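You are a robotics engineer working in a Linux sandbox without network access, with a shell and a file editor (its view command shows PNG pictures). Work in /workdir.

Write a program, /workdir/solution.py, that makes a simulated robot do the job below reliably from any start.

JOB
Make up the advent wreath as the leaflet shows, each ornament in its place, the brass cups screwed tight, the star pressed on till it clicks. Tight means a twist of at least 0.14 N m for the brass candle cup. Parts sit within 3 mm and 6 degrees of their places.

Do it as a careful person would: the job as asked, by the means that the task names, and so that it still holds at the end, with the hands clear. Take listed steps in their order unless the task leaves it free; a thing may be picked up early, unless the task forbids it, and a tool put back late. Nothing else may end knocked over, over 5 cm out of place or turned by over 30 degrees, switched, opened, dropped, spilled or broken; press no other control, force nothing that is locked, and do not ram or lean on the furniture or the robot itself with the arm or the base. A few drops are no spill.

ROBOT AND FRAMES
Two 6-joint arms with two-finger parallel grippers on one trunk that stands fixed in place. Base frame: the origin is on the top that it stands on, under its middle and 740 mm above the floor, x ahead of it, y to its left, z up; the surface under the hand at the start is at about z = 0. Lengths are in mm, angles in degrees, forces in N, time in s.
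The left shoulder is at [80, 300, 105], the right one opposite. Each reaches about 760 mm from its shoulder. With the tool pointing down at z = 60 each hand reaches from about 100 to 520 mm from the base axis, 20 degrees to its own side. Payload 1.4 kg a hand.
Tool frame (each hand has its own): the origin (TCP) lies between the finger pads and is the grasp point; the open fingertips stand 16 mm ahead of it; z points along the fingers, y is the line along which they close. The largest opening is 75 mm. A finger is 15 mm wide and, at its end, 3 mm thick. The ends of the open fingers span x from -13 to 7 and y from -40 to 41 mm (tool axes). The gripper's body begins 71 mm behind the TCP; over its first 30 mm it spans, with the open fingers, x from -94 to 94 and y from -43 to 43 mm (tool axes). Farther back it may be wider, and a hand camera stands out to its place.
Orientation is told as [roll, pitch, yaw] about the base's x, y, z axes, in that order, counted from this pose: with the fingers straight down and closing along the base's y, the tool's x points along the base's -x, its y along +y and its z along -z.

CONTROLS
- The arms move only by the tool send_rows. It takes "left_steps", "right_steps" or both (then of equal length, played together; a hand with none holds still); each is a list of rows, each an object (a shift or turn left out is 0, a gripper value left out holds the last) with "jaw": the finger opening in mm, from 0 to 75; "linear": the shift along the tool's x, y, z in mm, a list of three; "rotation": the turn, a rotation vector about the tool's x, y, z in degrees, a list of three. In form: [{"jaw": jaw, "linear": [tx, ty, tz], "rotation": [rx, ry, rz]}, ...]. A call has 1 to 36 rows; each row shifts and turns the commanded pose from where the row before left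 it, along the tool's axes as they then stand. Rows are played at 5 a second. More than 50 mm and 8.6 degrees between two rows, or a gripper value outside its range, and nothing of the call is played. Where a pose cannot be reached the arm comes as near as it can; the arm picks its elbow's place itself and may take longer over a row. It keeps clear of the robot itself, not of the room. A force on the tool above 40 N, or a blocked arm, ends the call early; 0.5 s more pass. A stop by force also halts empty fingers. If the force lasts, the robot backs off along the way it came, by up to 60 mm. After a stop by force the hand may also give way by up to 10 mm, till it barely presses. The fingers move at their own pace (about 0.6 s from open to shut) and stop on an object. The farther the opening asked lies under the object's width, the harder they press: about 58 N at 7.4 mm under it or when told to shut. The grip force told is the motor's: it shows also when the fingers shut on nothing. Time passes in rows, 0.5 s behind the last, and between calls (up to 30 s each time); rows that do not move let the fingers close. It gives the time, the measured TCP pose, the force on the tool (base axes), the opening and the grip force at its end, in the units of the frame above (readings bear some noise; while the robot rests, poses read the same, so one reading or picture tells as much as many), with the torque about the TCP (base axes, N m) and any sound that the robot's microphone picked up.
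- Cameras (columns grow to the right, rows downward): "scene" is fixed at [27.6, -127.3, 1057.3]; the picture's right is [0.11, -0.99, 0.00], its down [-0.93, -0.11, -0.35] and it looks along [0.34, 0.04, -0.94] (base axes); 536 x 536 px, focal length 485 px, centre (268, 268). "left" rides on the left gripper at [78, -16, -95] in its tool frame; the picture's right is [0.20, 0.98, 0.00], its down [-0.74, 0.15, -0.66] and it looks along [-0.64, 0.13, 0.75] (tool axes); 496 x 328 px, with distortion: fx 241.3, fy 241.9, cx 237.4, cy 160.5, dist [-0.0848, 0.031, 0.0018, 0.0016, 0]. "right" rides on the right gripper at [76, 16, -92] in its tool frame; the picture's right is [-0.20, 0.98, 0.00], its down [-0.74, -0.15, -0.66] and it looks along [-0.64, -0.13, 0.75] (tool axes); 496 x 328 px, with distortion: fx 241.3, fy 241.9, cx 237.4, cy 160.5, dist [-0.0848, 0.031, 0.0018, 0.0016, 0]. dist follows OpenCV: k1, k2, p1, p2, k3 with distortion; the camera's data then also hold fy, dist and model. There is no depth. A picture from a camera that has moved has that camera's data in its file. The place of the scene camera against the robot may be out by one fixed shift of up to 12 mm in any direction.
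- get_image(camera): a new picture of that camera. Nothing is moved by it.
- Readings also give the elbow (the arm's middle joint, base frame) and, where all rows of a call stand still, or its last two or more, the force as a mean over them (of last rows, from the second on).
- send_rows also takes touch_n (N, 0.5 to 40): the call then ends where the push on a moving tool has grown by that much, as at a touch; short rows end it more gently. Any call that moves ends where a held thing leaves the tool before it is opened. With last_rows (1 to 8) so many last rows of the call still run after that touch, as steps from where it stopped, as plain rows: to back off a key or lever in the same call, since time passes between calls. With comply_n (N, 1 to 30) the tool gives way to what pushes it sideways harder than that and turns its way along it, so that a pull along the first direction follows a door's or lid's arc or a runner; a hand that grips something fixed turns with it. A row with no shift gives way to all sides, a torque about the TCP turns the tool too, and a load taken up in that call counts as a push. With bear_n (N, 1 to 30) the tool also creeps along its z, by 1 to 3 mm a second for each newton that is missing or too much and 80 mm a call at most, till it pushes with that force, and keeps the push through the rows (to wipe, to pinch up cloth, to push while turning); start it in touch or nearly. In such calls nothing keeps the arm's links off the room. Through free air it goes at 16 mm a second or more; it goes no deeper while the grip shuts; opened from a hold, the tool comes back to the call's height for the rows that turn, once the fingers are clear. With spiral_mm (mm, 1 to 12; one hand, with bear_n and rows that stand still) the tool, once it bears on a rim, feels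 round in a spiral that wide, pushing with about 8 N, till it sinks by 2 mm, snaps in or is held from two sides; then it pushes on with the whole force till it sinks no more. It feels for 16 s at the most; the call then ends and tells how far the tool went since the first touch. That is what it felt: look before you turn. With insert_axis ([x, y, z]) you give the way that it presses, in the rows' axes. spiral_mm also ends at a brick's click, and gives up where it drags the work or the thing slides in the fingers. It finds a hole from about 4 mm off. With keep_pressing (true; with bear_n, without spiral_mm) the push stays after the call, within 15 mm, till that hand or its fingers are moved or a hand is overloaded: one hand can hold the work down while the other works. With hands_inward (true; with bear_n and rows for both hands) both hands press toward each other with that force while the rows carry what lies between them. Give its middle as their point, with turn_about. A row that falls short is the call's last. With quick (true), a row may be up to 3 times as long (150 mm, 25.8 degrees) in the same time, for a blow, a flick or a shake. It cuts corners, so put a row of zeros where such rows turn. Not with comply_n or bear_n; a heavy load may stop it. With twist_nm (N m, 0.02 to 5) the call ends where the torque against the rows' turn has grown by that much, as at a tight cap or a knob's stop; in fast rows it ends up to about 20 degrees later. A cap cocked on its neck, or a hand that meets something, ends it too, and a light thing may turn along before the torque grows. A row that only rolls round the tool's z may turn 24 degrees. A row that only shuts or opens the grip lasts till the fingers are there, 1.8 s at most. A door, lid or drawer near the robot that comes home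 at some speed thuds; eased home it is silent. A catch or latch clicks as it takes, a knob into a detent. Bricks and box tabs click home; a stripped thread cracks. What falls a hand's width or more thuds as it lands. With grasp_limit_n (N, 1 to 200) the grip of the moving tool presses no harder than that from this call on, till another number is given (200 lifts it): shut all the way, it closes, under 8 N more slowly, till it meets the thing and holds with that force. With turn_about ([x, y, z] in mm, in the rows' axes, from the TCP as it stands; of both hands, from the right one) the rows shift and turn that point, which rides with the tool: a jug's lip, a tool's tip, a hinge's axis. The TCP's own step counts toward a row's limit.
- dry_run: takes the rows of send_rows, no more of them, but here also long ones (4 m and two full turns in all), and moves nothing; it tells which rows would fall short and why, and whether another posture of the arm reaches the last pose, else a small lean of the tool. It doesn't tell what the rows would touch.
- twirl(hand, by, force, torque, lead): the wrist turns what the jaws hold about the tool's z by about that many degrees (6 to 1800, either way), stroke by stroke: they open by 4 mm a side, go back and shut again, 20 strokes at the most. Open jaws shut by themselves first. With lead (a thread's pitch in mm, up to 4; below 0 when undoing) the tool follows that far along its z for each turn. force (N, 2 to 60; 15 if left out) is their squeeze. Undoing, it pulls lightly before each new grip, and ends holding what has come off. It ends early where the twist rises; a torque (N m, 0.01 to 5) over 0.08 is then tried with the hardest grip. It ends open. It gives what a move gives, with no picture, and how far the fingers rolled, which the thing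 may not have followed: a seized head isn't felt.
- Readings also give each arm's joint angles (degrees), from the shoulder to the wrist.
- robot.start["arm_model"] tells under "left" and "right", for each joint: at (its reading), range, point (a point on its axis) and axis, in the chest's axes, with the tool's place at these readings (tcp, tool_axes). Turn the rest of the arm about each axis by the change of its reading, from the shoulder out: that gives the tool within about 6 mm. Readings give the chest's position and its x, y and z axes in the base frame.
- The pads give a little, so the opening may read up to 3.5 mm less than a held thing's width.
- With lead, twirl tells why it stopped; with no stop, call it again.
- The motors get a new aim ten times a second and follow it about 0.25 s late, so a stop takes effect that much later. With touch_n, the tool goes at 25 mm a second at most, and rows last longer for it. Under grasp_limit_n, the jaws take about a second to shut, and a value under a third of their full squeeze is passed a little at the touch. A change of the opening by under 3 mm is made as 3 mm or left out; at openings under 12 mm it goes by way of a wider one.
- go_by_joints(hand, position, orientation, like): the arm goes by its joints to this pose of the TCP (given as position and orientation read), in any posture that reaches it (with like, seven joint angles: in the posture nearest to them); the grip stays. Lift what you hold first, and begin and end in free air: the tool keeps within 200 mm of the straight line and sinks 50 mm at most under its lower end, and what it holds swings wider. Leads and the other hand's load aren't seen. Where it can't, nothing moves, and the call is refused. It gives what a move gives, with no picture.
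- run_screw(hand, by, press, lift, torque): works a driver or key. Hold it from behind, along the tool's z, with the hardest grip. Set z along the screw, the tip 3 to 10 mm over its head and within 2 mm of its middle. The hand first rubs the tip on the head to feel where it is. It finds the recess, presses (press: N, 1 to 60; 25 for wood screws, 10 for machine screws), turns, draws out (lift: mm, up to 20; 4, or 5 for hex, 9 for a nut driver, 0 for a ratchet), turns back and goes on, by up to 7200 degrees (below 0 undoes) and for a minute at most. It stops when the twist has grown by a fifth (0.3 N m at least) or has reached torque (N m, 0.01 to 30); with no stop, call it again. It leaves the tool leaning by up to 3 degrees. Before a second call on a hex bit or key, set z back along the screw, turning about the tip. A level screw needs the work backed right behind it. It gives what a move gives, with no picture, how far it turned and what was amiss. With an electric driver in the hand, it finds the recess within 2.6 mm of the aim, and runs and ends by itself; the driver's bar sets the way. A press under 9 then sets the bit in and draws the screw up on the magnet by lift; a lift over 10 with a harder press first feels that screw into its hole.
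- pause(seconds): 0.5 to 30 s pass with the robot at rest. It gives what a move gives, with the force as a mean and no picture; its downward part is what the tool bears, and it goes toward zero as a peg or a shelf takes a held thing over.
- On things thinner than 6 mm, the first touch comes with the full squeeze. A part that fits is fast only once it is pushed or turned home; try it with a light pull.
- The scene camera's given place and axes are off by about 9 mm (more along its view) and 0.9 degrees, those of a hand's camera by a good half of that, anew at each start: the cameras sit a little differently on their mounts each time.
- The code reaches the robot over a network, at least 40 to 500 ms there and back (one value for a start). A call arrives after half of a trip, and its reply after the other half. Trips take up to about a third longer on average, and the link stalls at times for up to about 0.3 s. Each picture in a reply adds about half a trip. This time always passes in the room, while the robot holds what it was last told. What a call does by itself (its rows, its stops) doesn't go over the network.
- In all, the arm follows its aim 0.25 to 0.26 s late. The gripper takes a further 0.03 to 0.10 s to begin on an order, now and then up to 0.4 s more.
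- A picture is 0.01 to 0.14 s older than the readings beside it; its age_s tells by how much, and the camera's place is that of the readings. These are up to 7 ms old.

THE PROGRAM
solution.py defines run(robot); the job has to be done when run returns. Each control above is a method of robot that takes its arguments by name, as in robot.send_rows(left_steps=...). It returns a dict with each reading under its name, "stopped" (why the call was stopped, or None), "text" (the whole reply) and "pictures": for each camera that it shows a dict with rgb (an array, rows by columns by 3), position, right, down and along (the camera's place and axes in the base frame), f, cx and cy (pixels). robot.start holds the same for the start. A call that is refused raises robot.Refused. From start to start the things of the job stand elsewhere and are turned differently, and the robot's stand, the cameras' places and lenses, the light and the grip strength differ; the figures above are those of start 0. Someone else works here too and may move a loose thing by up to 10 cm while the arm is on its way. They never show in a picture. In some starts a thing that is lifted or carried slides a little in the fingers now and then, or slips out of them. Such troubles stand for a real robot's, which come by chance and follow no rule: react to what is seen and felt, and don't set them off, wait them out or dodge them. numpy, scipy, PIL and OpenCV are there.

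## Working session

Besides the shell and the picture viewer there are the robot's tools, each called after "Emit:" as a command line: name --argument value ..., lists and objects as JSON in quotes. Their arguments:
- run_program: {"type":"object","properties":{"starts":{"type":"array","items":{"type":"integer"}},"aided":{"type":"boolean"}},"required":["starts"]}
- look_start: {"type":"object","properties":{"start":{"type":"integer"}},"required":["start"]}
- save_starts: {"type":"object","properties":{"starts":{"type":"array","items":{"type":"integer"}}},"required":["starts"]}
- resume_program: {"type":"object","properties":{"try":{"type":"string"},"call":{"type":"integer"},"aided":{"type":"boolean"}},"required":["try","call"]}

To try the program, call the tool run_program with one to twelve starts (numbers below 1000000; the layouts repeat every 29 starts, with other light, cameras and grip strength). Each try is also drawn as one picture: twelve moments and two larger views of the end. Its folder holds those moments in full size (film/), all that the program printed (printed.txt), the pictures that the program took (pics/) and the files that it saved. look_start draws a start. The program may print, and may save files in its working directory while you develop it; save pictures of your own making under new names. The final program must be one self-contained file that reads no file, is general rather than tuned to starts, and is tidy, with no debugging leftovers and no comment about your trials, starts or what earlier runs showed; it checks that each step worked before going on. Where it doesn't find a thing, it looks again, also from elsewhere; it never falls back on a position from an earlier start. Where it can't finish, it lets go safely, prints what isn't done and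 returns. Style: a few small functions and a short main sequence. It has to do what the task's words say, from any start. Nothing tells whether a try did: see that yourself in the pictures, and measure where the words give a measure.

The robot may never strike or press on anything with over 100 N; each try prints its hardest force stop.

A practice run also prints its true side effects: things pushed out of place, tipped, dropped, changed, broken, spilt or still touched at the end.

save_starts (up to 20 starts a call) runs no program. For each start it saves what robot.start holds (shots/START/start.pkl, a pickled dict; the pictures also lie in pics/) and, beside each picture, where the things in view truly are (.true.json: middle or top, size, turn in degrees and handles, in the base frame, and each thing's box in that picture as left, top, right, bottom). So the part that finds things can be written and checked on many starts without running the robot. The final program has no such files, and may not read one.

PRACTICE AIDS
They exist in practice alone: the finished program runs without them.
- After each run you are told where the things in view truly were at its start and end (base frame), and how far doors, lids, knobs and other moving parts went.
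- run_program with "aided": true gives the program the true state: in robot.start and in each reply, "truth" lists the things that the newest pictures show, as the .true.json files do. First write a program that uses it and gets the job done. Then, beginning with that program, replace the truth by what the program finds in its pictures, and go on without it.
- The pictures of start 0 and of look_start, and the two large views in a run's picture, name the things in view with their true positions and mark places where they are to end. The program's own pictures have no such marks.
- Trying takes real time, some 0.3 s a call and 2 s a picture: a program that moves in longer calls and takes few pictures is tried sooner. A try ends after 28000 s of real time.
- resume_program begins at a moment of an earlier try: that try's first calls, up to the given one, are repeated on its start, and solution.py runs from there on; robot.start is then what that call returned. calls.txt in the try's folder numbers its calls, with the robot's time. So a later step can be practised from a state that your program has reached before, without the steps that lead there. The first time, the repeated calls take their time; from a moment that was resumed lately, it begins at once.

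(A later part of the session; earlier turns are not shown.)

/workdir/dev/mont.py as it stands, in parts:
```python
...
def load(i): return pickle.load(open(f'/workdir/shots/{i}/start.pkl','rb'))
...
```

Emit:
run_program --starts '[0]' --aided true

```text
start 0: the program ran to its end; ended at 29 s after 32 calls; force stops 0; side effects: none; picture: runs/004_start0/film.png
truly, at the start (base frame, mm): wreath base middle [364.0, -28.0, 21.0], turned -90.0 degrees; red advent candle middle [405.0, 335.0, 58.0], turned -90.0 degrees; red advent candle middle [405.0, 285.0, 58.0], turned -90.0 degrees; red advent candle middle [405.0, 235.0, 58.0], turned -90.0 degrees; red advent candle middle [405.0, 185.0, 58.0], turned -90.0 degrees; pink rose pick middle [506.0, -386.0, 24.0], turned -55.0 degrees; gold bauble pick middle [503.0, -450.0, 28.0], turned 175.0 degrees; pine cone pick middle [515.0, -277.0, 31.0], turned 149.0 degrees; blue bauble pick middle [484.0, -187.0, 28.0], turned -8.0 degrees; tall wooden fir middle [405.0, -263.0, 66.0], turned -91.0 degrees; brass candle cup middle [296.0, 325.0, 23.0], turned -169.0 degrees; brass candle cup middle [201.0, 393.0, 15.0], turned 85.0 degrees; brass candle cup middle [229.0, 288.0, 15.0], turned 118.0 degrees; brass candle cup middle [375.0, 130.0, 15.0], turned 171.0 degrees; tree star middle [399.0, -375.0, 14.0], turned -23.0 degrees; candle board middle [365.0, 260.0, 13.0], turned -90.0 degrees
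truly, at the end (base frame, mm): wreath base middle [364.0, -28.0, 21.0], turned -90.0 degrees; red advent candle middle [405.0, 335.0, 58.0], turned -90.0 degrees; red advent candle middle [405.0, 285.0, 58.0], turned -90.0 degrees; red advent candle middle [405.0, 235.0, 58.0], turned -90.0 degrees; red advent candle middle [405.0, 185.0, 58.0], turned -90.0 degrees; pink rose pick middle [506.0, -386.0, 24.0], turned -55.0 degrees; gold bauble pick middle [503.0, -450.0, 28.0], turned 175.0 degrees; pine cone pick middle [515.0, -277.0, 31.0], turned 149.0 degrees; blue bauble pick middle [484.0, -187.0, 28.0], turned -8.0 degrees; tall wooden fir middle [405.0, -260.0, 65.0], turned -91.0 degrees; brass candle cup middle [296.0, 325.0, 23.0], turned -169.0 degrees; brass candle cup middle [201.0, 393.0, 15.0], turned 85.0 degrees; brass candle cup middle [229.0, 288.0, 15.0], turned 118.0 degrees; brass candle cup middle [375.0, 130.0, 15.0], turned 171.0 degrees; tree star middle [399.0, -375.0, 14.0], turned -23.0 degrees; candle board middle [365.0, 260.0, 13.0], turned -90.0 degrees
95.6 150.8] [-0.3, 1.1, -0.1] [0.7, 3.9, 0.0, 94.9, 82.3, 89.6, 0.6] [2.6, 0.1, 1.7] None [] 3.9
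taken
dict_keys(['stopped', 'text', 'taken', 'truth', 'pictures'])
left cmd [250. 295. 150.] [0, 20, 0] got [251.6 295.8 105.4] [-0.1, 19.7, 0.1] [0.7, 10.2, 0.0, 104.6, 85.0, 89.6, 0.7] [0.5, 0.9, 1.9] None [] 5.4
left cmd [230. 300.  70.] [0, 0, 0] got [231.5 298.7  21.5] [-0.3, 0.8, 0.3] [0.0, -6.6, 0.0, 135.2, 52.2, 89.7, 0.3] [3.6, -2.5, 1.2] None [] 6.9
left cmd [300. 300. 200.] [0, 0, 0] got [296.7 299.3 148.5] [-0.3, 0.7, 0.2] [-0.1, 2.6, 0.0, 96.7, 81.4, 89.7, 0.1] [-3.8, 0.2, -2.7] None [] 8.7
right cmd [ 388. -220.  220.] [0, 0, 0] got [ 388.1 -221.3  149.8] [0.2, 0.3, -0.1] [11.8, 25.5, 0.0, 67.7, 87.1, 89.7, 11.9] [-5.6, -1.1, -3.5] None [] 9.8
right cmd [ 350. -300.  220.] [0, 20, 0] got [ 387.6 -221.9  150.3] [0.2, 0.5, -0.1] [11.7, 25.4, 0.0, 67.7, 87.3, 89.7, 11.9] [-0.2, 1.0, -0.9] None [] 10.6
right cmd [350. -30. 220.] [0, 20, 0] got [ 386.2 -184.2  149.5] [0.4, -0.1, 0.0] [17.2, 26.9, 0.0, 65.6, 87.3, 89.7, 17.2] [-3.1, 0.4, -1.1] None [] 11.9
right cmd [364. -28. 100.] [0, 0, 0] got [ 438.8 -181.7   38.8] [0.5, -18.9, -0.3] [17.7, 22.0, 0.0, 97.7, 42.1, 95.3, 17.1] [1.4, 0.0, 0.5] None [] 13.8
right cmd [364. -28. 160.] [0, 0, 0] got [ 417.2 -181.9   92. ] [0.3, -18.7, 0.2] [18.7, 15.6, 0.0, 93.9, 52.6, 95.5, 17.6] [0.5, -0.7, -2.9] None [] 15.0
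right cmd [450. -28. 200.] [0, -15, 0] got [ 481.9 -179.7  167. ] [0.7, -34.3, -0.3] [18.0, 16.0, 0.0, 80.3, 50.6, 99.5, 15.3] [0.9, 0.0, 1.8] None [] 16.7
right cmd [ 480. -100.  200.] [0, -15, 0] got [ 515.  -252.2  174.9] [0.3, -35.2, -0.4] [6.8, 19.2, 0.0, 74.9, 50.9, 93.8, 5.9] [-3.6, 0.7, -1.5] None [] 18.1
right cmd [480.  50. 200.] [0, -15, 0] got [ 515.  -103.3  178. ] [0.7, -35.0, -0.2] [26.2, 32.1, 0.0, 54.8, 60.8, 104.1, 22.1] [-9.5, -6.4, -5.7] None [] 20.0
right cmd [ 480. -100.  150.] [0, -15, 0] got [ 533.3 -252.   121.8] [0.1, -33.9, -0.4] [6.5, 23.8, 0.0, 80.1, 42.3, 93.7, 5.7] [7.6, 1.6, 2.7] None [] 22.1
right cmd [ 400. -375.  200.] [0, 0, 0] got [ 438.6 -528.2  146.3] [-0.4, -20.0, -0.2] [-32.0, 32.3, 0.0, 57.7, 72.7, 80.0, -30.2] [-7.3, 5.4, -4.4] None [] 24.9
right cmd [ 400. -375.   60.] [0, 0, 0] got [ 485.7 -529.9   22.4] [-0.3, -20.3, 0.0] [-29.2, 42.0, 0.0, 70.2, 49.8, 80.5, -27.7] [-4.6, 1.9, 2.9] None [] 26.6
right cmd [ 400. -375.  200.] [0, 0, 0] got [ 439.6 -527.2  135.9] [0.5, -18.4, -0.3] [-31.8, 34.2, 0.0, 56.9, 73.4, 80.1, -30.2] [-3.8, 3.2, -3.3] None [] 28.5
```

```bash
cd /workdir; ls -R runs/004_start0 | head -70; head -c 5000 runs/004_start0/printed.txt; cat runs/004_start0/calls.txt | head -20
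```

```text
runs/004_start0:
calls.txt
film
film.png
log.pkl
pics
printed.txt
solution.py

runs/004_start0/film:
00_0s.png
01_5s.png
02_5s.png
03_11s.png
04_17s.png
05_17s.png
06_22s.png
07_22s.png
08_28s.png
09_29s.png
10_29s.png
11_29s.png

runs/004_start0/pics:
000_left.json
000_left.png
000_right.json
000_right.png
000_scene.json
000_scene.png
005_left.json
005_left.png
008_left.json
008_left.png
010_left.json
010_left.png
015_right.json
015_right.png
017_right.json
017_right.png
019_right.json
019_right.png
021_right.json
021_right.png
024_right.json
024_right.png
026_right.json
026_right.png
028_right.json
028_right.png
031_right.json
031_right.png
034_right.json
034_right.png
037_scene.json
037_scene.png
/workdir/runs/004_start0 3.13.15 (main, Aug  5 2026, 12:25:43) [GCC 15.3.0] ['.link', 'solution.py', 'printed.txt', 'pics'] True
['Refused', 'start']
left cmd [395. 295. 200.] [0, 0, 0] got [395.4 294.8 147.1] [-0.3, 1.2, 0.0] [0.6, 26.0, 0.0, 67.6, 87.5, 89.6, 0.6] [-2.4, 0.4, -2.7] None [] 0.8
clock: 0.8
left_position: [395.4, 294.8, 147.1]
left_orientation: [-0.3, 1.2, 0.0]
left_ft_force: [-2.4, 0.4, -2.7]
left_ft_torque: [-0.01, -0.02, -0.03]
left_grip_width: 75.0
left_gripper_force: 0.1
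left_joint angles: [0.6, 26.0, 0.0, 67.6, 87.5, 89.6, 0.6]
left_elbow: [196.0, 299.1, 342.1]
left hand out of reach, approached as far as the arm can: row 1 (row 1: joint 4 at its end (1 is at the shoulder); short by 9.0 mm and 0.0 degrees)
right_position: [388.0, -221.2, 124.8]
right_orientation: [0.1, 1.0, 0.0]
right_ft_force: [0.9, 0.7, 0.5]
right_ft_torque: [-0.03, -0.01, -0.05]
right_grip_width: 75.0
right_gripper_force: 0.0
right_joint angles: [11.8, 25.3, 0.0, 73.7, 81.9, 89.7, 11.8]
right_elbow: [189.9, -272.9, 344.0]
left joints allow a turn about the tool's z of: [120.0, -120.0]
chest position: [-0.0, 0.2, 105.2]
chest axes: [[1.0, 0.0, 0.0], [0.0, 1.0, 0.0], [0.0, 0.0, 1.0]]
{'stopped': None, 'clock': 0.8, 'left_position': [395.4, 294.8, 147.1], 'left_orientation': [-0.3, 1.2, 0.0], 'left_ft_force': [-2.4, 0.4, -2.7], 'left_ft_torque': [-0.01, -0.02, -0.03], 'left_grip_width': 75.0, 'left_gripper_force': 0.1, 'left_joint angles': [0.6, 26.0, 0.0, 67.6, 87.5, 89.6, 0.6], 'left_elbow': [196.0, 299.1, 342.1], 'left hand out of reach, approached as far as the arm can': 'row 1 (row 1: joint 4 at its end (1 is at the shoulder); short by 9.0 mm and 0.0 degrees)', 'right_position': [388.0, -221.2, 124.8], 'right_orientation': [0.1, 1.0, 0.0], 'right_ft_force': [0.9, 0.7, 0.5], 'right_ft_torque': [-0.03, -0.01, -0.05], 'right_grip_width': 75.0, 'right_gripper_force': 0.0, 'right_joint angles': [11.8, 25.3, 0.0, 73.7, 81.9, 89.7, 11.8], 'right_elbow': [189.9, -272.9, 344.0], "left joints allow a turn about the tool's z of": [120.0, -120.0], 'chest position': [-0.0, 0.2, 105.2], 'chest axes': [[1.0, 0.0, 0.0], [0.0, 1.0, 0.0], [0.0, 0.0, 1.0]], 'truth': [{'name': 'wreath base', 'centre': [364.0, -28.0, 21.0], 'size': [232.0, 245.0, 41.0], 'yaw': -90.0, 'tilt': 0, 'foot_top_z':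 [0.0, 41.0]}, {'name': 'red advent candle', 'centre': [405.0, 335.0, 58.0], 'size': [21.0, 21.0, 100.0], 'yaw': -90.0, 'tilt': 0, 'foot_top_z': [8.0, 108.0]}, {'name': 'red advent candle', 'centre': [405.0, 285.0, 58.0], 'size': [21.0, 21.0, 100.0], 'yaw': -90.0, 'tilt': 0, 'foot_top_z': [8.0, 108.0]}, {'name': 'red advent candle', 'centre': [405.0, 235.0, 58.0], 'size': [21.0, 21.0, 100.0], 'yaw': -90.0, 'tilt': 0, 'foot_top_z': [8.0, 108.0]}, {'name': 'red advent candle', 'centre': [405.0, 185.0, 58.0], 'size': [21.0, 21.0, 100.0], 'yaw': -90.0, 'tilt': 0, 'foot_top_z': [8.0, 108.0]}, {'name': 'pink rose pick', 'centre': [506.0, -386.0, 24.0], 'size': [37.0, 38.0, 49.0], 'yaw': -55.0, 'tilt': 0, 'foot_top_z': [0.0, 49.0]}, {'name': 'gold bauble pick', 'centre': [503.0, -450.0, 28.0], 'size': [30.0, 30.0, 56.0], 'yaw': 175.0, 'tilt': 0, 'foot_top_z': [0.0, 56.0]}, {'name': 'pine cone pick', 'centre': [515.0, -277.0, 31.0], 'size': [35.0, 35.0, 62.0], 'yaw': 149.0, 'tilt': 0, 'foot_top_z': [0.0, 62.0]}, {'name': 'blue bauble pick', 'centre': [484.0, -187.0, 28.0], 'size': [30.0, 30.0, 56.0], 'yaw': -8.0, 'tilt': 0, 'foot_top_z': [0.0, 56.0]}, {'name': 'tall wooden fir', 'centre': [405.0, -263.0, 66.0], 'size': [46.0, 46.0, 114.0], 'yaw': -91.0, 'tilt': 4, 'foot_top_z': [7.0, 124.0]}, {'name': 'brass candle cup', 'centre': [296.0, 325.0, 23.0], 'size': [38.0, 38.0, 30.0], 'yaw': -169.0, 'tilt': 0, 'foot_top_z': [8.0, 38.0]}, {'name': 'brass candle cup', 'centre': [201.0, 393.0, 15.0], 'size': [38.0, 38.0, 30.0], 'yaw': 85.0, 'tilt': 0, 'foot_top_z': [0.0, 30.0]}, {'name': 'brass candle cup', 'centre': [229.0, 288.0, 15.0], 'size': [38.0, 38.0, 30.0], 'yaw': 118.0, 'tilt': 0, 'foot_top_z': [0.0, 30.0]}, {'name': 'brass candle cup', 'centre': [375.0, 130.0, 15.0], 'size':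 [38.0, 38.0, 30.0], 'yaw': 171.0, 'tilt': 0, 'foot_top_z': [0.0, 30.0]}, {'name': 'tree star', 'centre': [399.0, -375.0, 14.0], 'size': [34.0, 14.0, 36.0], 'yaw': -23.0, 'tilt': 97, 'foot_top_z': [5.0, 23.0]}, {'name': 'trimmings board', 'centre': [365.0, -300.0, 13.0], 'size': [220.0, 170.0, 26.0], 'yaw': -90.0, 'tilt': 0, 'foot_top_z': [0.0, 26.0]}]}
left cmd [300. 295. 200.] [0, 0, 0] got [300.9 295.6 150.8] [-0.3, 1.1, 0.0] [0.7, 3.9, 0.0, 94.9, 82.3, 89.6, 0.6] [5.6, 1.1, 1.8] None [] 2.2
left cmd [300. 295. 200.] [0, 0, 0] got [300.8 295.6 150.8] [-0.3, 1.1, -0.1] [0.7, 3.9, 0.0, 94.9, 82.3, 89.6, 0.6] [3.1, 0.6, 2.5] None [] 3.1
left cmd [300. 295. 200.] [0, 0, 0] got [300.8 295.6 150.8] [-0.3, 1.1, -0.1] [0.7, 3.9, 0.0, 94.9, 82.3, 89.6, 0.6] [2.6, 0.1, 1.7] None [] 3.9
taken
dict_keys(['stopped', 'text', 'taken', 'truth', 'pictures'])
left cmd [250. 295. 150.] [0, 20, 0] go1 0.8 s send_rows
2 2.2 s send_rows
3 3.1 s send_rows
4 3.9 s send_rows
5 4.1 s get_image
6 5.4 s send_rows
7 5.5 s get_image
8 6.9 s send_rows
9 7.0 s get_image
10 8.7 s send_rows
11 9.8 s send_rows
12 10.6 s send_rows
13 10.8 s get_image
14 11.9 s send_rows
15 12.0 s get_image
16 13.8 s send_rows
17 13.9 s get_image
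18 15.0 s send_rows
19 15.2 s get_image
20 16.7 s send_rows
```

```bash
cd /workdir; cat > dev/tile.py <<'E'
import cv2,sys,numpy as np,os
def tile(ims,cols,out,labels=None):
    h=max(i.shape[0] for i in ims);w=max(i.shape[1] for i in ims)
    rows=(len(ims)+cols-1)//cols
    o=np.zeros((rows*h,cols*w,3),np.uint8)
    for k,i in enumerate(ims):
        i=i.copy()
        if labels: cv2.putText(i,str(labels[k]),(3,14),0,.5,(0,255,255),1)
        o[k//cols*h:k//cols*h+i.shape[0],k%cols*w:k%cols*w+i.shape[1]]=i
    cv2.imwrite(out,o)
if __name__=='__main__':
    out,cols,s=sys.argv[1],int(sys.argv[2]),float(sys.argv[3])
    fs=sys.argv[4:]
    tile([cv2.resize(cv2.imread(f),None,fx=s,fy=s,interpolation=cv2.INTER_CUBIC if s>=1 else cv2.INTER_AREA) for f in fs],cols,out,[os.path.basename(f)[:-4] for f in fs])
E
python3 dev/tile.py view/a.png 3 1.2 runs/004_start0/pics/0{05,08,10}_left.png runs/004_start0/pics/0{17,19,21,24,26,28}_right.png; python3 -c "import numpy,scipy,cv2,PIL;print(numpy.__version__,scipy.__version__,cv2.__version__)"; which gcc g++ cc; python3 -c "import matplotlib" ; python3 -c "import torch"; python3 -c "import mujoco"; lscpu | grep -E 'Model name|Flags' | cut -c1-600
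```

```text
2.3.5 1.16.1 4.12.0which: no gcc in (/usr/local/sbin:/usr/local/bin:/usr/sbin:/usr/bin:/sbin:/bin)
which: no g++ in (/usr/local/sbin:/usr/local/bin:/usr/sbin:/usr/bin:/sbin:/bin)
which: no cc in (/usr/local/sbin:/usr/local/bin:/usr/sbin:/usr/bin:/sbin:/bin)
Traceback (most recent call last):
  File "<string>", line 1, in <module>
    import matplotlib
ModuleNotFoundError: No module named 'matplotlib'
Traceback (most recent call last):
  File "<string>", line 1, in <module>
    import torch
ModuleNotFoundError: No module named 'torch'
bash: lscpu: command not found
```

View /workdir/view/a.png

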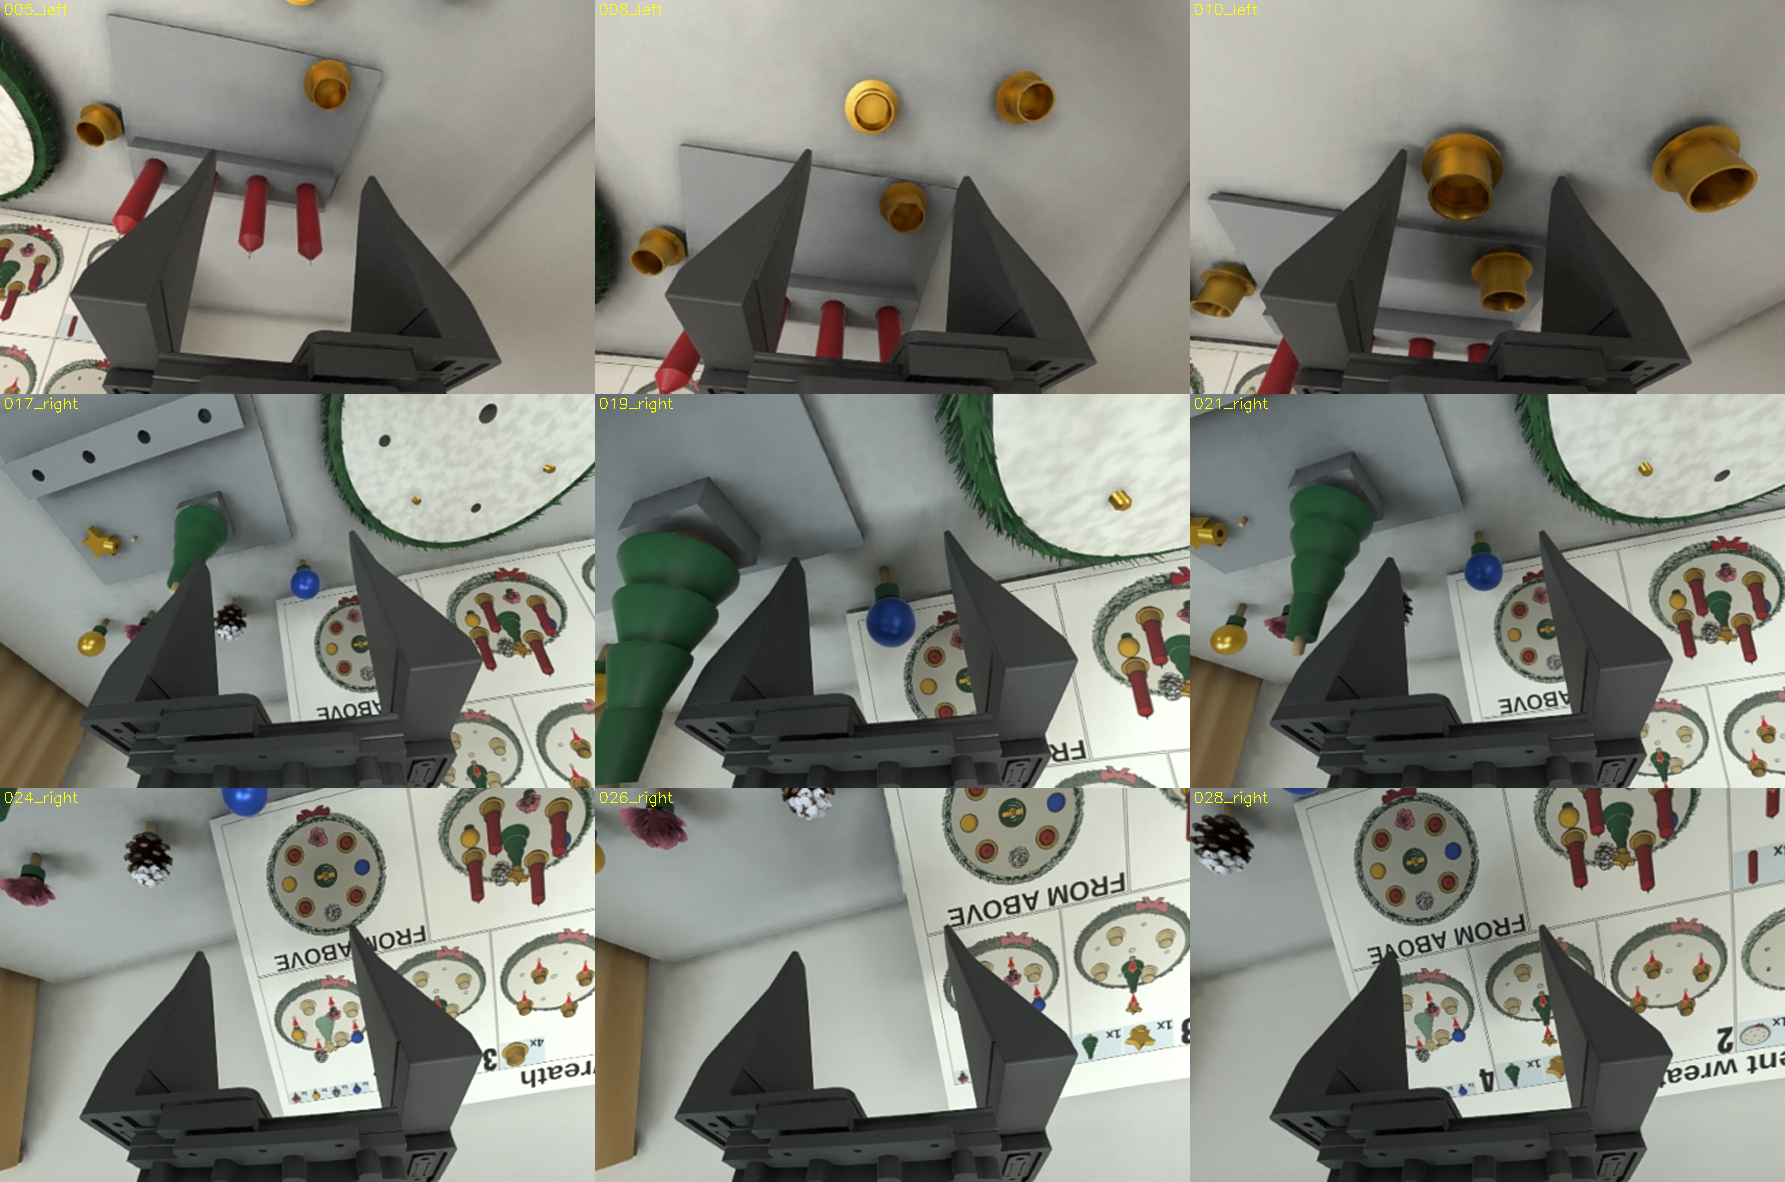

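```bash
cd /workdir; python3 - <<'E'
import cv2,numpy as np,sys,pickle
sys.path.insert(0,'dev')
from tile import tile
def crop(f,x,y,w,h,s,rot=True):
    i=cv2.imread(f)[y:y+h,x:x+w]
    i=cv2.resize(i,None,fx=s,fy=s,interpolation=cv2.INTER_LANCZOS4)
    return i[::-1,::-1].copy() if rot else i
p='runs/004_start0/pics/'
s=lambda i:pickle.load(open(f'shots/{i}/start.pkl','rb'))['pictures']['scene']['rgb'][:,:,::-1]
ims=[crop(p+'028_right.png',110,0,140,120,5),crop(p+'024_right.png',350,0,140,120,5),crop(p+'026_right.png',355,80,140,120,5),
crop(p+'024_right.png',205,160,140,120,5),cv2.resize(s(24)[0:180,150:450],(700,420),interpolation=cv2.INTER_LANCZOS4),crop(p+'017_right.png',40,70,140,120,5)]
tile(ims,3,'view/a.png')
E
```

```text
(no output)
```

View /workdir/view/a.png

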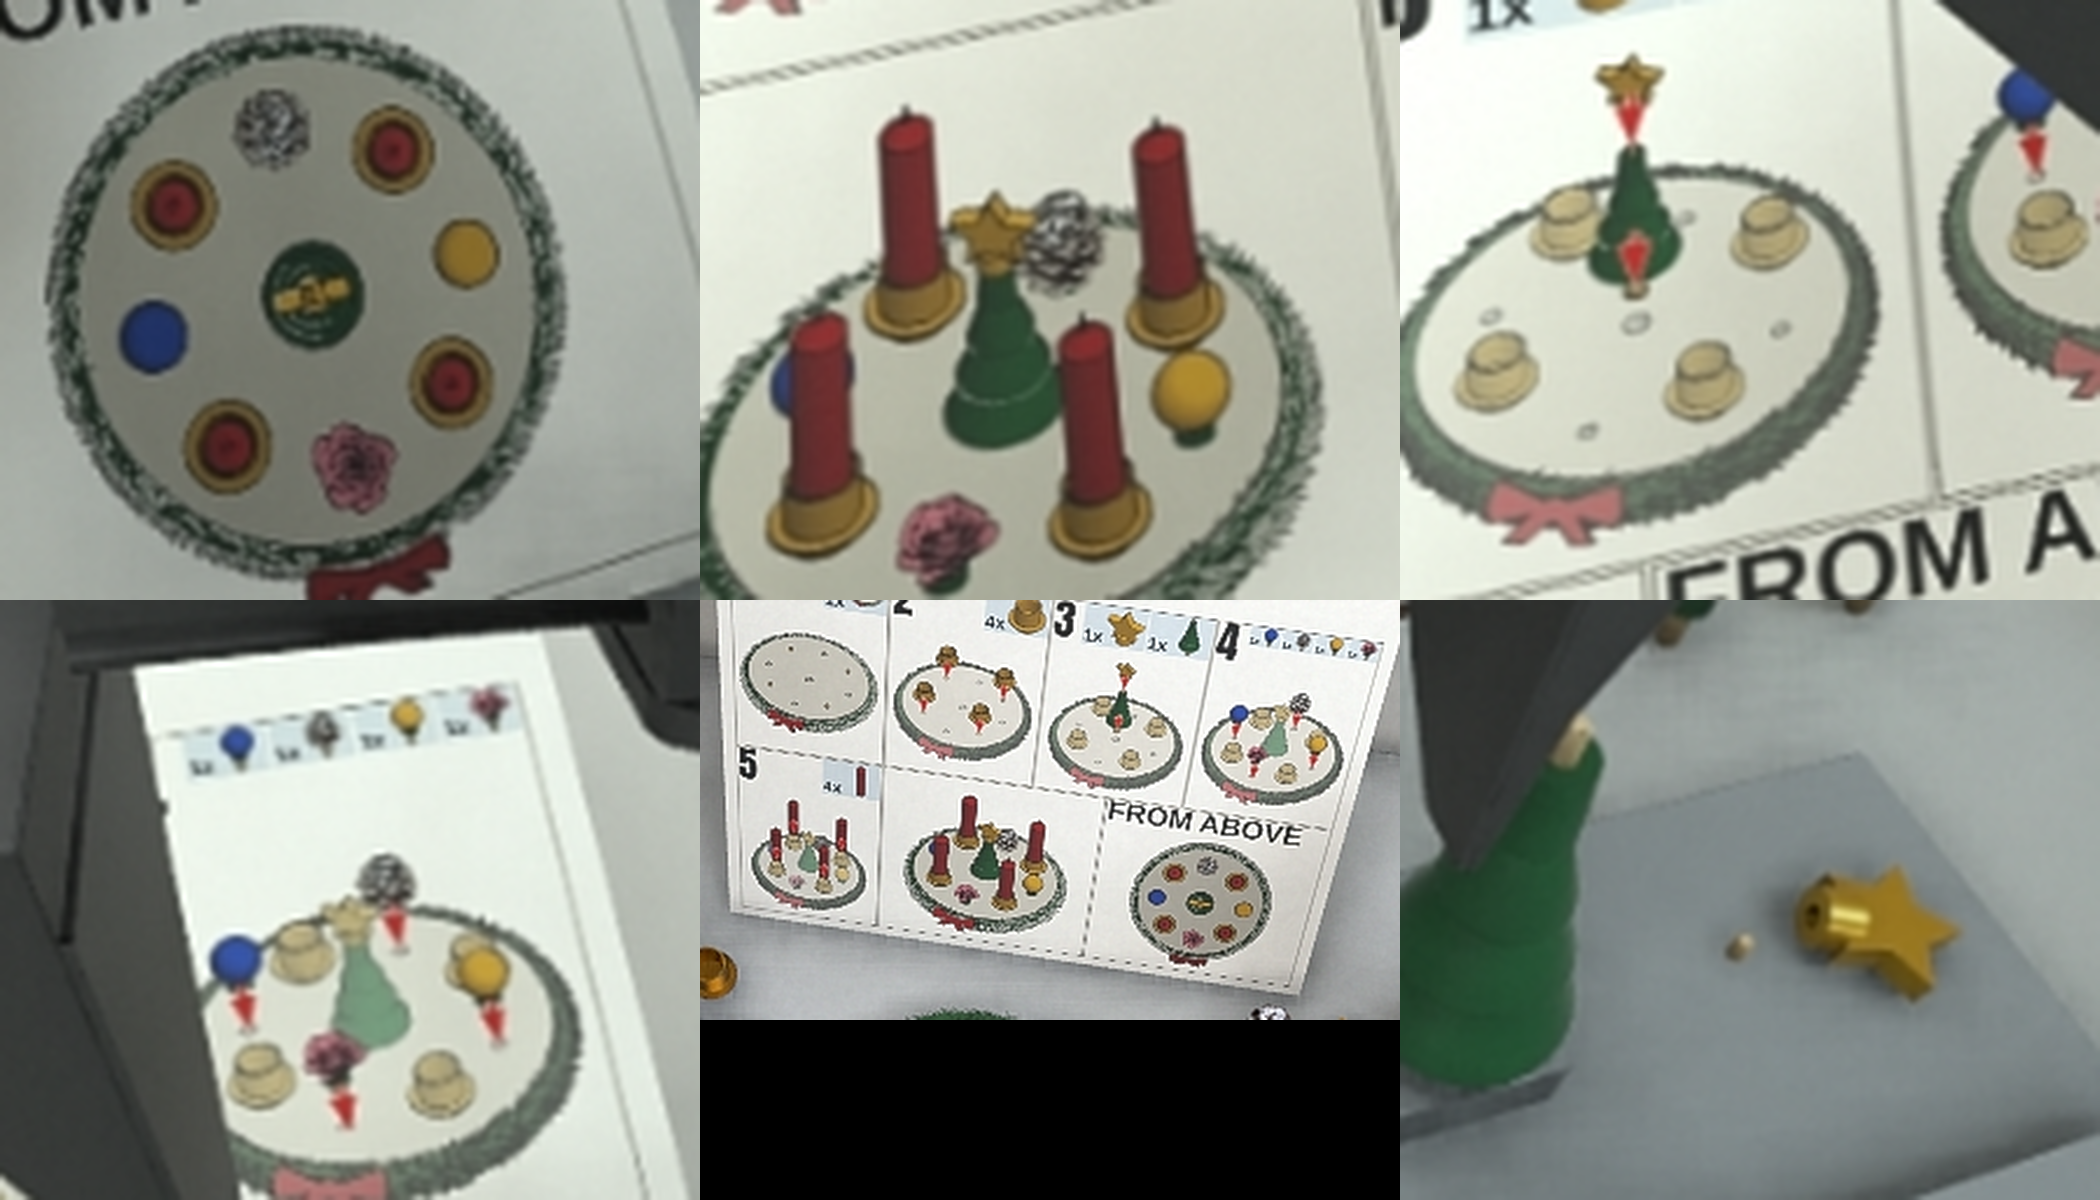

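View /workdir/runs/004_start0/film.png

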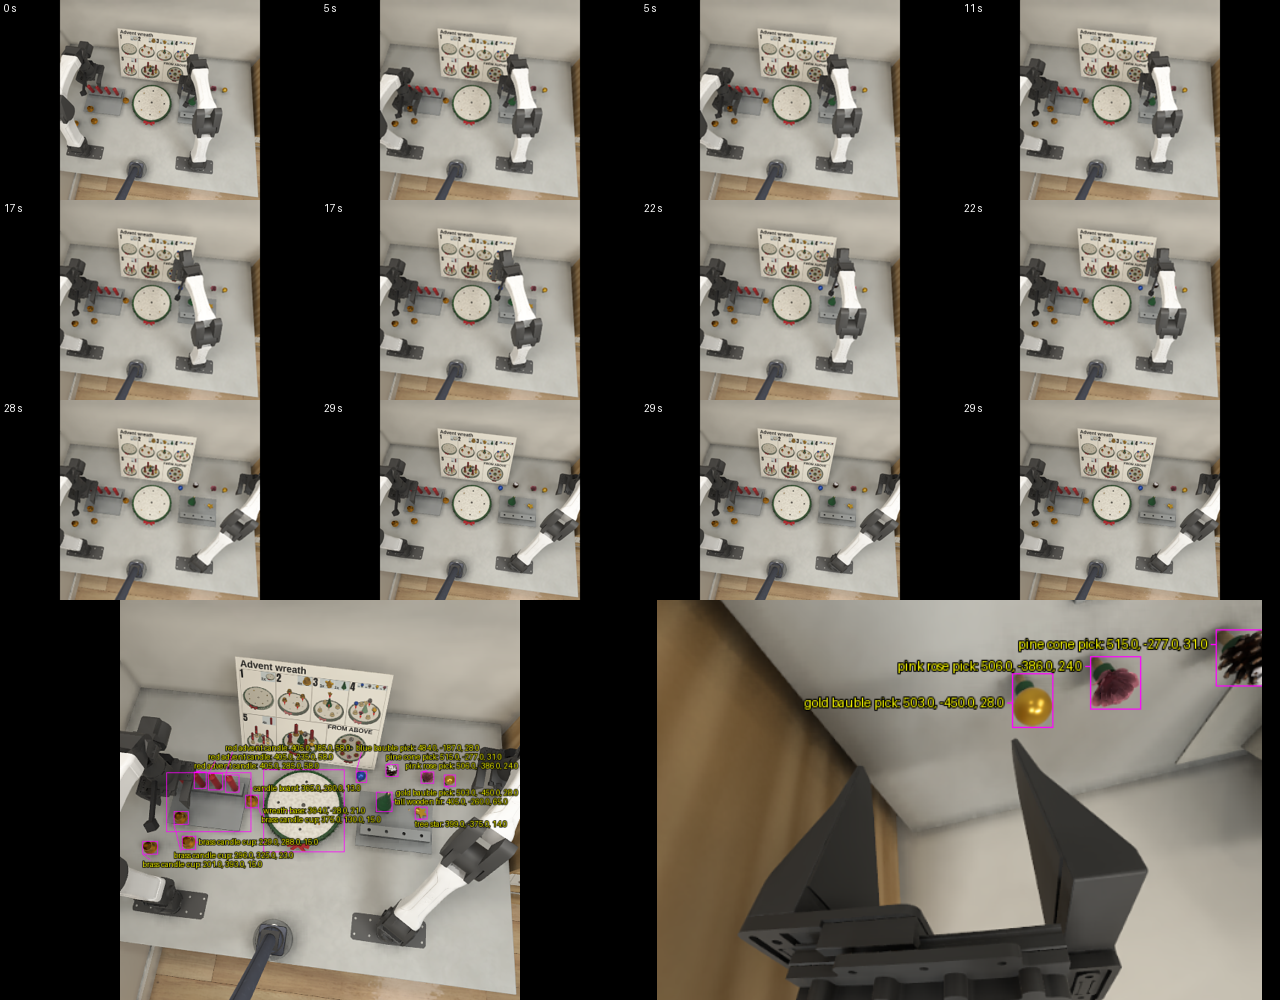

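```bash
cd /workdir; python3 - <<'E'
import pickle,numpy as np
from scipy.spatial.transform import Rotation as Rot
np.set_printoptions(precision=2,suppress=True,linewidth=200)
for i in (0,1,5,14):
  d=pickle.load(open(f'shots/{i}/start.pkl','rb'))
  for side in('left','right'):
    m=d['arm_model'][side]
    P=np.array(m['point']);A=np.array(m['axis']);tcp=np.array(m['tcp']);T=np.array(m['tool_axes'])
    tgt=[0,0,0,0,0,90,0]
    for j in range(7):
        if j==2: continue
        R=Rot.from_rotvec(A[j]*np.radians(tgt[j]-m['at'][j])).as_matrix()
        P[j+1:]=(P[j+1:]-P[j])@R.T+P[j];A[j+1:]=A[j+1:]@R.T;tcp=R@(tcp-P[j])+P[j];T=T@R.T
    print(i,side,d['chest position'],d['chest axes']);print(P.ravel(),tcp);print(A.ravel(),(T*57.3).ravel())
    c=d['pictures'][side];R=Rot.from_euler('xyz',d[side+'_orientation'],degrees=True).as_matrix()@np.diag([-1.,1,-1])
    print('cam',R.T@(c['position']-d[side+'_position']),100*R.T@c['right'],100*R.T@c['down'],100*R.T@c['along'],c['f'],c['fy'],c['cx'],c['cy'],c['dist']*100)
E
```

```text
0 left [-0.0, 0.2, 105.2] [[1.0, 0.0, 0.0], [0.0, 1.0, 0.0], [0.0, 0.0, 1.0]]
[ 60.   300.   -40.9   80.   299.97   0.    80.   299.97   0.    80.01 299.95 264.01  19.96 299.97 508.97 -19.57 299.99 582.98  19.93 299.98 618.3 ] [ 63.9  300.02 749.26]
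[ 0.  0. -1. -0.  1.  0.  0.  0.  0. -0.  1. -0. -0.  1.  0. -1. -0. -0.  0. -0. -1.] [57.3  -0.    0.01  0.   57.3  -0.   -0.01  0.   57.3 ]
cam [ 78.32 -15.17 -95.57] [20.19 97.94  0.09] [-74.04  15.33 -65.45] [-64.11  13.15  75.61] 241.3 241.9 237.4 160.5 [-8.48  3.1   0.18  0.16  0.  ]
0 right [-0.0, 0.2, 105.2] [[1.0, 0.0, 0.0], [0.0, 1.0, 0.0], [0.0, 0.0, 1.0]]
[  60.   -300.    -40.9    80.02 -300.02    0.     80.02 -300.02    0.     80.01 -299.97  264.02   20.02 -299.98  508.99  -19.53 -299.96  583.04   20.02 -299.98  618.3 ] [  63.97 -299.94  749.28]
[ 0.  0.  1. -0.  1.  0.  0.  0.  0. -0.  1.  0. -0.  1.  0.  1. -0. -0.  0.  0.  1.] [57.3  -0.   -0.01  0.01 57.3  -0.    0.01  0.   57.3 ]
cam [ 75.71  15.56 -91.37] [-20.31  97.92   0.17] [-73.99 -15.24 -65.52] [-64.14 -13.44  75.54] 241.3 241.9 237.4 160.5 [-8.48  3.1   0.18  0.16  0.  ]
1 left [-0.0, -0.1, 105.0] [[1.0, 0.0, 0.0], [0.0, 1.0, 0.0], [0.0, 0.0, 1.0]]
[ 60.   300.   -40.9   79.96 299.97   0.    79.96 299.97   0.    79.99 300.   264.01  20.01 299.95 509.05 -19.47 300.   583.02  20.04 299.95 618.35] [ 64.1  299.97 749.27]
[ 0.  0. -1.  0.  1.  0.  0.  0.  0.  0.  1.  0.  0.  1.  0. -1.  0.  0. -0.  0. -1.] [57.3  -0.01 -0.    0.   57.3   0.    0.   -0.   57.3 ]
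cam [ 76.76 -16.5  -95.45] [20.31 97.92  0.06] [-73.78  15.35 -65.75] [-64.39  13.3   75.35] 241.3 241.9 237.4 160.5 [-8.48  3.1   0.18  0.16  0.  ]
1 right [-0.0, -0.1, 105.0] [[1.0, 0.0, 0.0], [0.0, 1.0, 0.0], [0.0, 0.0, 1.0]]
[  60.   -300.    -40.9    80.   -299.96    0.     80.   -299.96    0.     79.98 -300.01  264.04   20.   -299.95  509.01  -19.57 -300.05  583.05   19.97 -300.05  618.26] [  63.95 -299.97  749.33]
[ 0.  0.  1. -0.  1.  0.  0.  0.  0. -0.  1. -0. -0.  1. -0.  1.  0.  0. -0.  0.  1.] [57.3   0.01  0.   -0.01 57.3  -0.   -0.    0.   57.3 ]
cam [ 78.07  16.06 -94.45] [-20.35  97.9    0.09] [-73.82 -15.29 -65.71] [-64.32 -13.43  75.38] 241.3 241.9 237.4 160.5 [-8.48  3.1   0.18  0.16  0.  ]
5 left [-0.0, -0.1, 105.0] [[1.0, 0.0, 0.0], [0.0, 1.0, 0.0], [0.0, 0.0, 1.0]]
[ 60.   300.   -40.9   80.   299.96  -0.    80.   299.96  -0.    80.02 299.99 264.01  20.01 299.96 509.03 -19.47 299.97 583.02  20.07 299.99 618.34] [ 64.04 300.02 749.34]
[ 0.  0. -1. -0.  1.  0.  0.  0.  0. -0.  1.  0. -0.  1.  0. -1. -0.  0.  0. -0. -1.] [57.3  -0.01  0.    0.01 57.3  -0.   -0.    0.   57.3 ]
cam [ 79.34 -16.17 -95.29] [20.44 97.88  0.19] [-73.8   15.54 -65.66] [-64.3   13.29  75.42] 241.3 241.9 237.4 160.5 [-8.48  3.1   0.18  0.16  0.  ]
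5 right [-0.0, -0.1, 105.0] [[1.0, 0.0, 0.0], [0.0, 1.0, 0.0], [0.0, 0.0, 1.0]]
[  60.   -300.    -40.9    80.   -299.95    0.     80.   -299.95    0.     79.93 -299.93  264.04   19.89 -299.91  509.03  -19.63 -299.99  583.08   19.84 -299.97  618.37] [  63.86 -300.    749.35]
[ 0.  0.  1.  0.  1.  0.  0.  0.  0.  0.  1. -0.  0.  1. -0.  1. -0.  0. -0.  0.  1.] [57.3   0.    0.01  0.   57.3  -0.   -0.02  0.   57.3 ]
cam [ 77.45  16.06 -93.96] [-20.17  97.95   0.16] [-73.88 -15.1  -65.67] [-64.3  -13.37  75.42] 241.3 241.9 237.4 160.5 [-8.48  3.1   0.18  0.16  0.  ]
14 left [0.1, -0.1, 104.9] [[1.0, 0.0, 0.0], [0.0, 1.0, 0.0], [0.0, 0.0, 1.0]]
[ 60.   300.   -40.9   80.   300.04  -0.    80.   300.04  -0.    79.98 300.01 264.01  19.94 299.98 509.01 -19.55 300.04 583.06  19.96 299.94 618.31] [ 63.98 299.95 749.38]
[ 0.  0. -1.  0.  1.  0.  0.  0.  0.  0.  1.  0.  0.  1.  0. -1.  0. -0.  0. -0. -1.] [57.3  0.  -0.  -0.  57.3 -0.  -0.   0.  57.3]
cam [ 78.82 -14.86 -95.55] [20.33 97.91 -0.06] [-73.83  15.29 -65.7 ] [-64.32  13.41  75.4 ] 241.3 241.9 237.4 160.5 [-8.48  3.1   0.18  0.16  0.  ]
14 right [0.1, -0.1, 104.9] [[1.0, 0.0, 0.0], [0.0, 1.0, 0.0], [0.0, 0.0, 1.0]]
[  60.   -300.    -40.9    80.   -299.96   -0.     80.   -299.96   -0.     79.97 -300.    264.05   19.97 -299.93  509.1   -19.54 -299.93  583.11   19.99 -299.99  618.45] [  63.96 -299.96  749.38]
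[ 0.  0.  1.  0.  1.  0.  0.  0.  0.  0.  1. -0.  0.  1. -0.  1. -0.  0. -0.  0.  1.] [57.3  -0.01  0.    0.01 57.3  -0.01 -0.01  0.   57.3 ]
cam [ 77.65  16.11 -93.65] [-20.4   97.9   -0.03] [-73.81 -15.4  -65.69] [-64.31 -13.37  75.41] 241.3 241.9 237.4 160.5 [-8.48  3.1   0.18  0.16  0.  ]
```

```bash
cd /workdir; cat > dev/kin.py <<'E'
import numpy as np
from scipy.spatial.transform import Rotation as Rot
def rx(a): a=np.radians(a);c,s=np.cos(a),np.sin(a);return np.array([[1,0,0],[0,c,-s],[0,s,c]])
def ry(a): a=np.radians(a);c,s=np.cos(a),np.sin(a);return np.array([[c,0,s],[0,1,0],[-s,0,c]])
def rz(a): a=np.radians(a);c,s=np.cos(a),np.sin(a);return np.array([[c,-s,0],[s,c,0],[0,0,1]])
R0=np.diag([-1.,1,-1])
def ori(rpy): return rz(rpy[2])@ry(rpy[1])@rx(rpy[0])@R0
LO=np.array([-148,-88,2,-88,-88,-118.]);HI=np.array([148,118,175,88,88,118.])
# q: right-handed angles: yaw, shoulder, elbow, wrist pitch, wrist side, roll
def q_of(side,j):
    s=1 if side=='right' else -1
    return np.array([s*j[0],j[1],j[3],j[4],s*(j[5]-90),s*j[6]])
def fk(side,q):
    R=rz(q[0]);p=np.array([60,300 if side=='left' else -300,105.])+R@[20,0,0]
    R=R@ry(q[1]);p=p+R@[0,0,264]
    R=R@ry(q[2]);p=p+R@[-60,0,245]
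    R=R@ry(q[3]);p=p+R@[0,0,74]
    R=R@rx(q[4])@rz(q[5])
    return p+R@[44,0,166.3],R
def ik(side,p,R):
    w=np.array(p,float)-R@[44,0,166.3]-[60,300 if side=='left' else -300,105.]
    q0=np.degrees(np.arctan2(w[1],w[0]));M=rz(-q0)@R
    z=M[:,2];q4=-np.degrees(np.arcsin(np.clip(z[1],-1,1)));s=np.degrees(np.arctan2(z[0],z[2]))
    if s<-30:s+=360
    N=rx(-q4)@ry(-s)@M;q5=np.degrees(np.arctan2(N[1,0],N[0,0]))
    a=np.hypot(w[0],w[1])-20-74*np.sin(np.radians(s));b=w[2]-74*np.cos(np.radians(s))
    L1,L2=264,np.hypot(60,245);c=(a*a+b*b-L1*L1-L2*L2)/(2*L1*L2)
    if abs(c)>1:return None
    e=np.arccos(c);q1=np.degrees(np.arctan2(a,b)-np.arctan2(L2*np.sin(e),L1+L2*np.cos(e)));q2=np.degrees(e+np.arctan2(60,245))
    return np.array([q0,q1,q2,s-q1-q2,q4,q5])
def margin(side,p,R):
    q=ik(side,p,R)
    if q is None:return -99
    return min((q-LO).min(),(HI-q).min(),q[2]-25)
E
python3 - <<'E'
import sys;sys.path.insert(0,'dev')
from kin import *
import pickle
np.set_printoptions(precision=2,suppress=True,linewidth=200)
for i in (0,1,6,14):
  d=pickle.load(open(f'shots/{i}/start.pkl','rb'))
  for side in('left','right'):
    q=q_of(side,d[side+'_joint angles']);p,R=fk(side,q)
    print(p-d[side+'_position'],ik(side,d[side+'_position'],ori(d[side+'_orientation']))-q)
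for pitch in (20,10,0,-10,-20,-30,-45):
  for roll in (0,90):
    o=[]
    for r in range(100,700,50):
        zs=[z for z in range(0,500,5) if margin('right',[60+r,-300,z],ry(pitch)@rz(roll)@R0)>2]
        o.append(f'{r}:{min(zs)}-{max(zs)}' if zs else f'{r}:-')
    print(pitch,roll,' '.join(o))
E
```

```text
[ 0.17 -0.25  0.08] [ 0.   -0.05  0.09 -0.05 -0.09  0.  ]
[-0.06  0.13 -0.62] [-0.03 -0.03 -0.11  0.1  -0.    0.06]
[0.45 0.09 0.26] [ 0.02  0.01  0.06  0.04 -0.04  0.02]
[-0.12  0.19  0.13] [-0.03  0.02 -0.01 -0.02 -0.01 -0.03]
[ 0.16  0.29 -0.09] [-0.04 -0.04  0.04  0.    0.01 -0.04]
[ 0.34  0.21 -0.05] [-0.03  0.01 -0.    0.03  0.07 -0.04]
[-0.2   0.06 -0.09] [-0.07  0.04 -0.05  0.05 -0.03  0.04]
[-0.03  0.28 -0.28] [-0.05  0.02 -0.09  0.07 -0.01 -0.05]
20 0 100:0-105 150:0-110 200:0-105 250:0-90 300:0-60 350:0-15 400:- 450:- 500:- 550:- 600:- 650:-
20 90 100:0-85 150:0-95 200:0-95 250:0-90 300:0-70 350:0-35 400:- 450:- 500:- 550:- 600:- 650:-
10 0 100:0-120 150:0-135 200:0-135 250:0-130 300:0-110 350:0-80 400:0-30 450:- 500:- 550:- 600:- 650:-
10 90 100:0-100 150:0-120 200:0-130 250:0-130 300:0-120 350:0-100 400:0-65 450:0-10 500:- 550:- 600:- 650:-
0 0 100:0-140 150:0-160 200:0-170 250:0-170 300:0-160 350:0-135 400:0-100 450:0-40 500:- 550:- 600:- 650:-
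0 90 100:0-115 150:0-145 200:0-160 250:0-170 300:0-165 350:0-155 400:0-135 450:0-95 500:0-30 550:- 600:- 650:-
-10 0 100:0-155 150:0-185 200:0-200 250:0-205 300:0-205 350:0-190 400:0-165 450:0-120 500:0-35 550:- 600:- 650:-
-10 90 100:0-130 150:0-170 200:0-195 250:0-210 300:0-215 350:0-210 400:0-195 450:0-165 500:0-120 550:0-15 600:- 650:-
-20 0 100:0-180 150:0-215 200:0-240 250:0-250 300:0-250 350:0-240 400:0-220 450:0-190 500:0-125 550:0-15 600:- 650:-
-20 90 100:0-140 150:0-200 200:0-235 250:0-255 300:0-265 350:0-265 400:0-250 450:0-230 500:0-195 550:0-125 600:- 650:-
-30 0 100:0-210 150:0-255 200:0-280 250:0-295 300:0-300 350:0-290 400:0-275 450:0-250 500:0-195 550:0-120 600:- 650:-
-30 90 100:0-120 150:0-235 200:0-280 250:0-305 300:0-315 350:0-320 400:0-310 450:0-290 500:0-255 550:0-200 600:0-115 650:-
-45 0 100:70-275 150:0-320 200:0-350 250:0-365 300:0-370 350:0-370 400:0-355 450:0-325 500:0-285 550:0-235 600:0-165 650:0-50
-45 90 100:0-45 150:20-265 200:25-355 250:0-385 300:0-400 350:0-400 400:0-395 450:0-370 500:0-340 550:0-295 600:0-240 650:0-155
```

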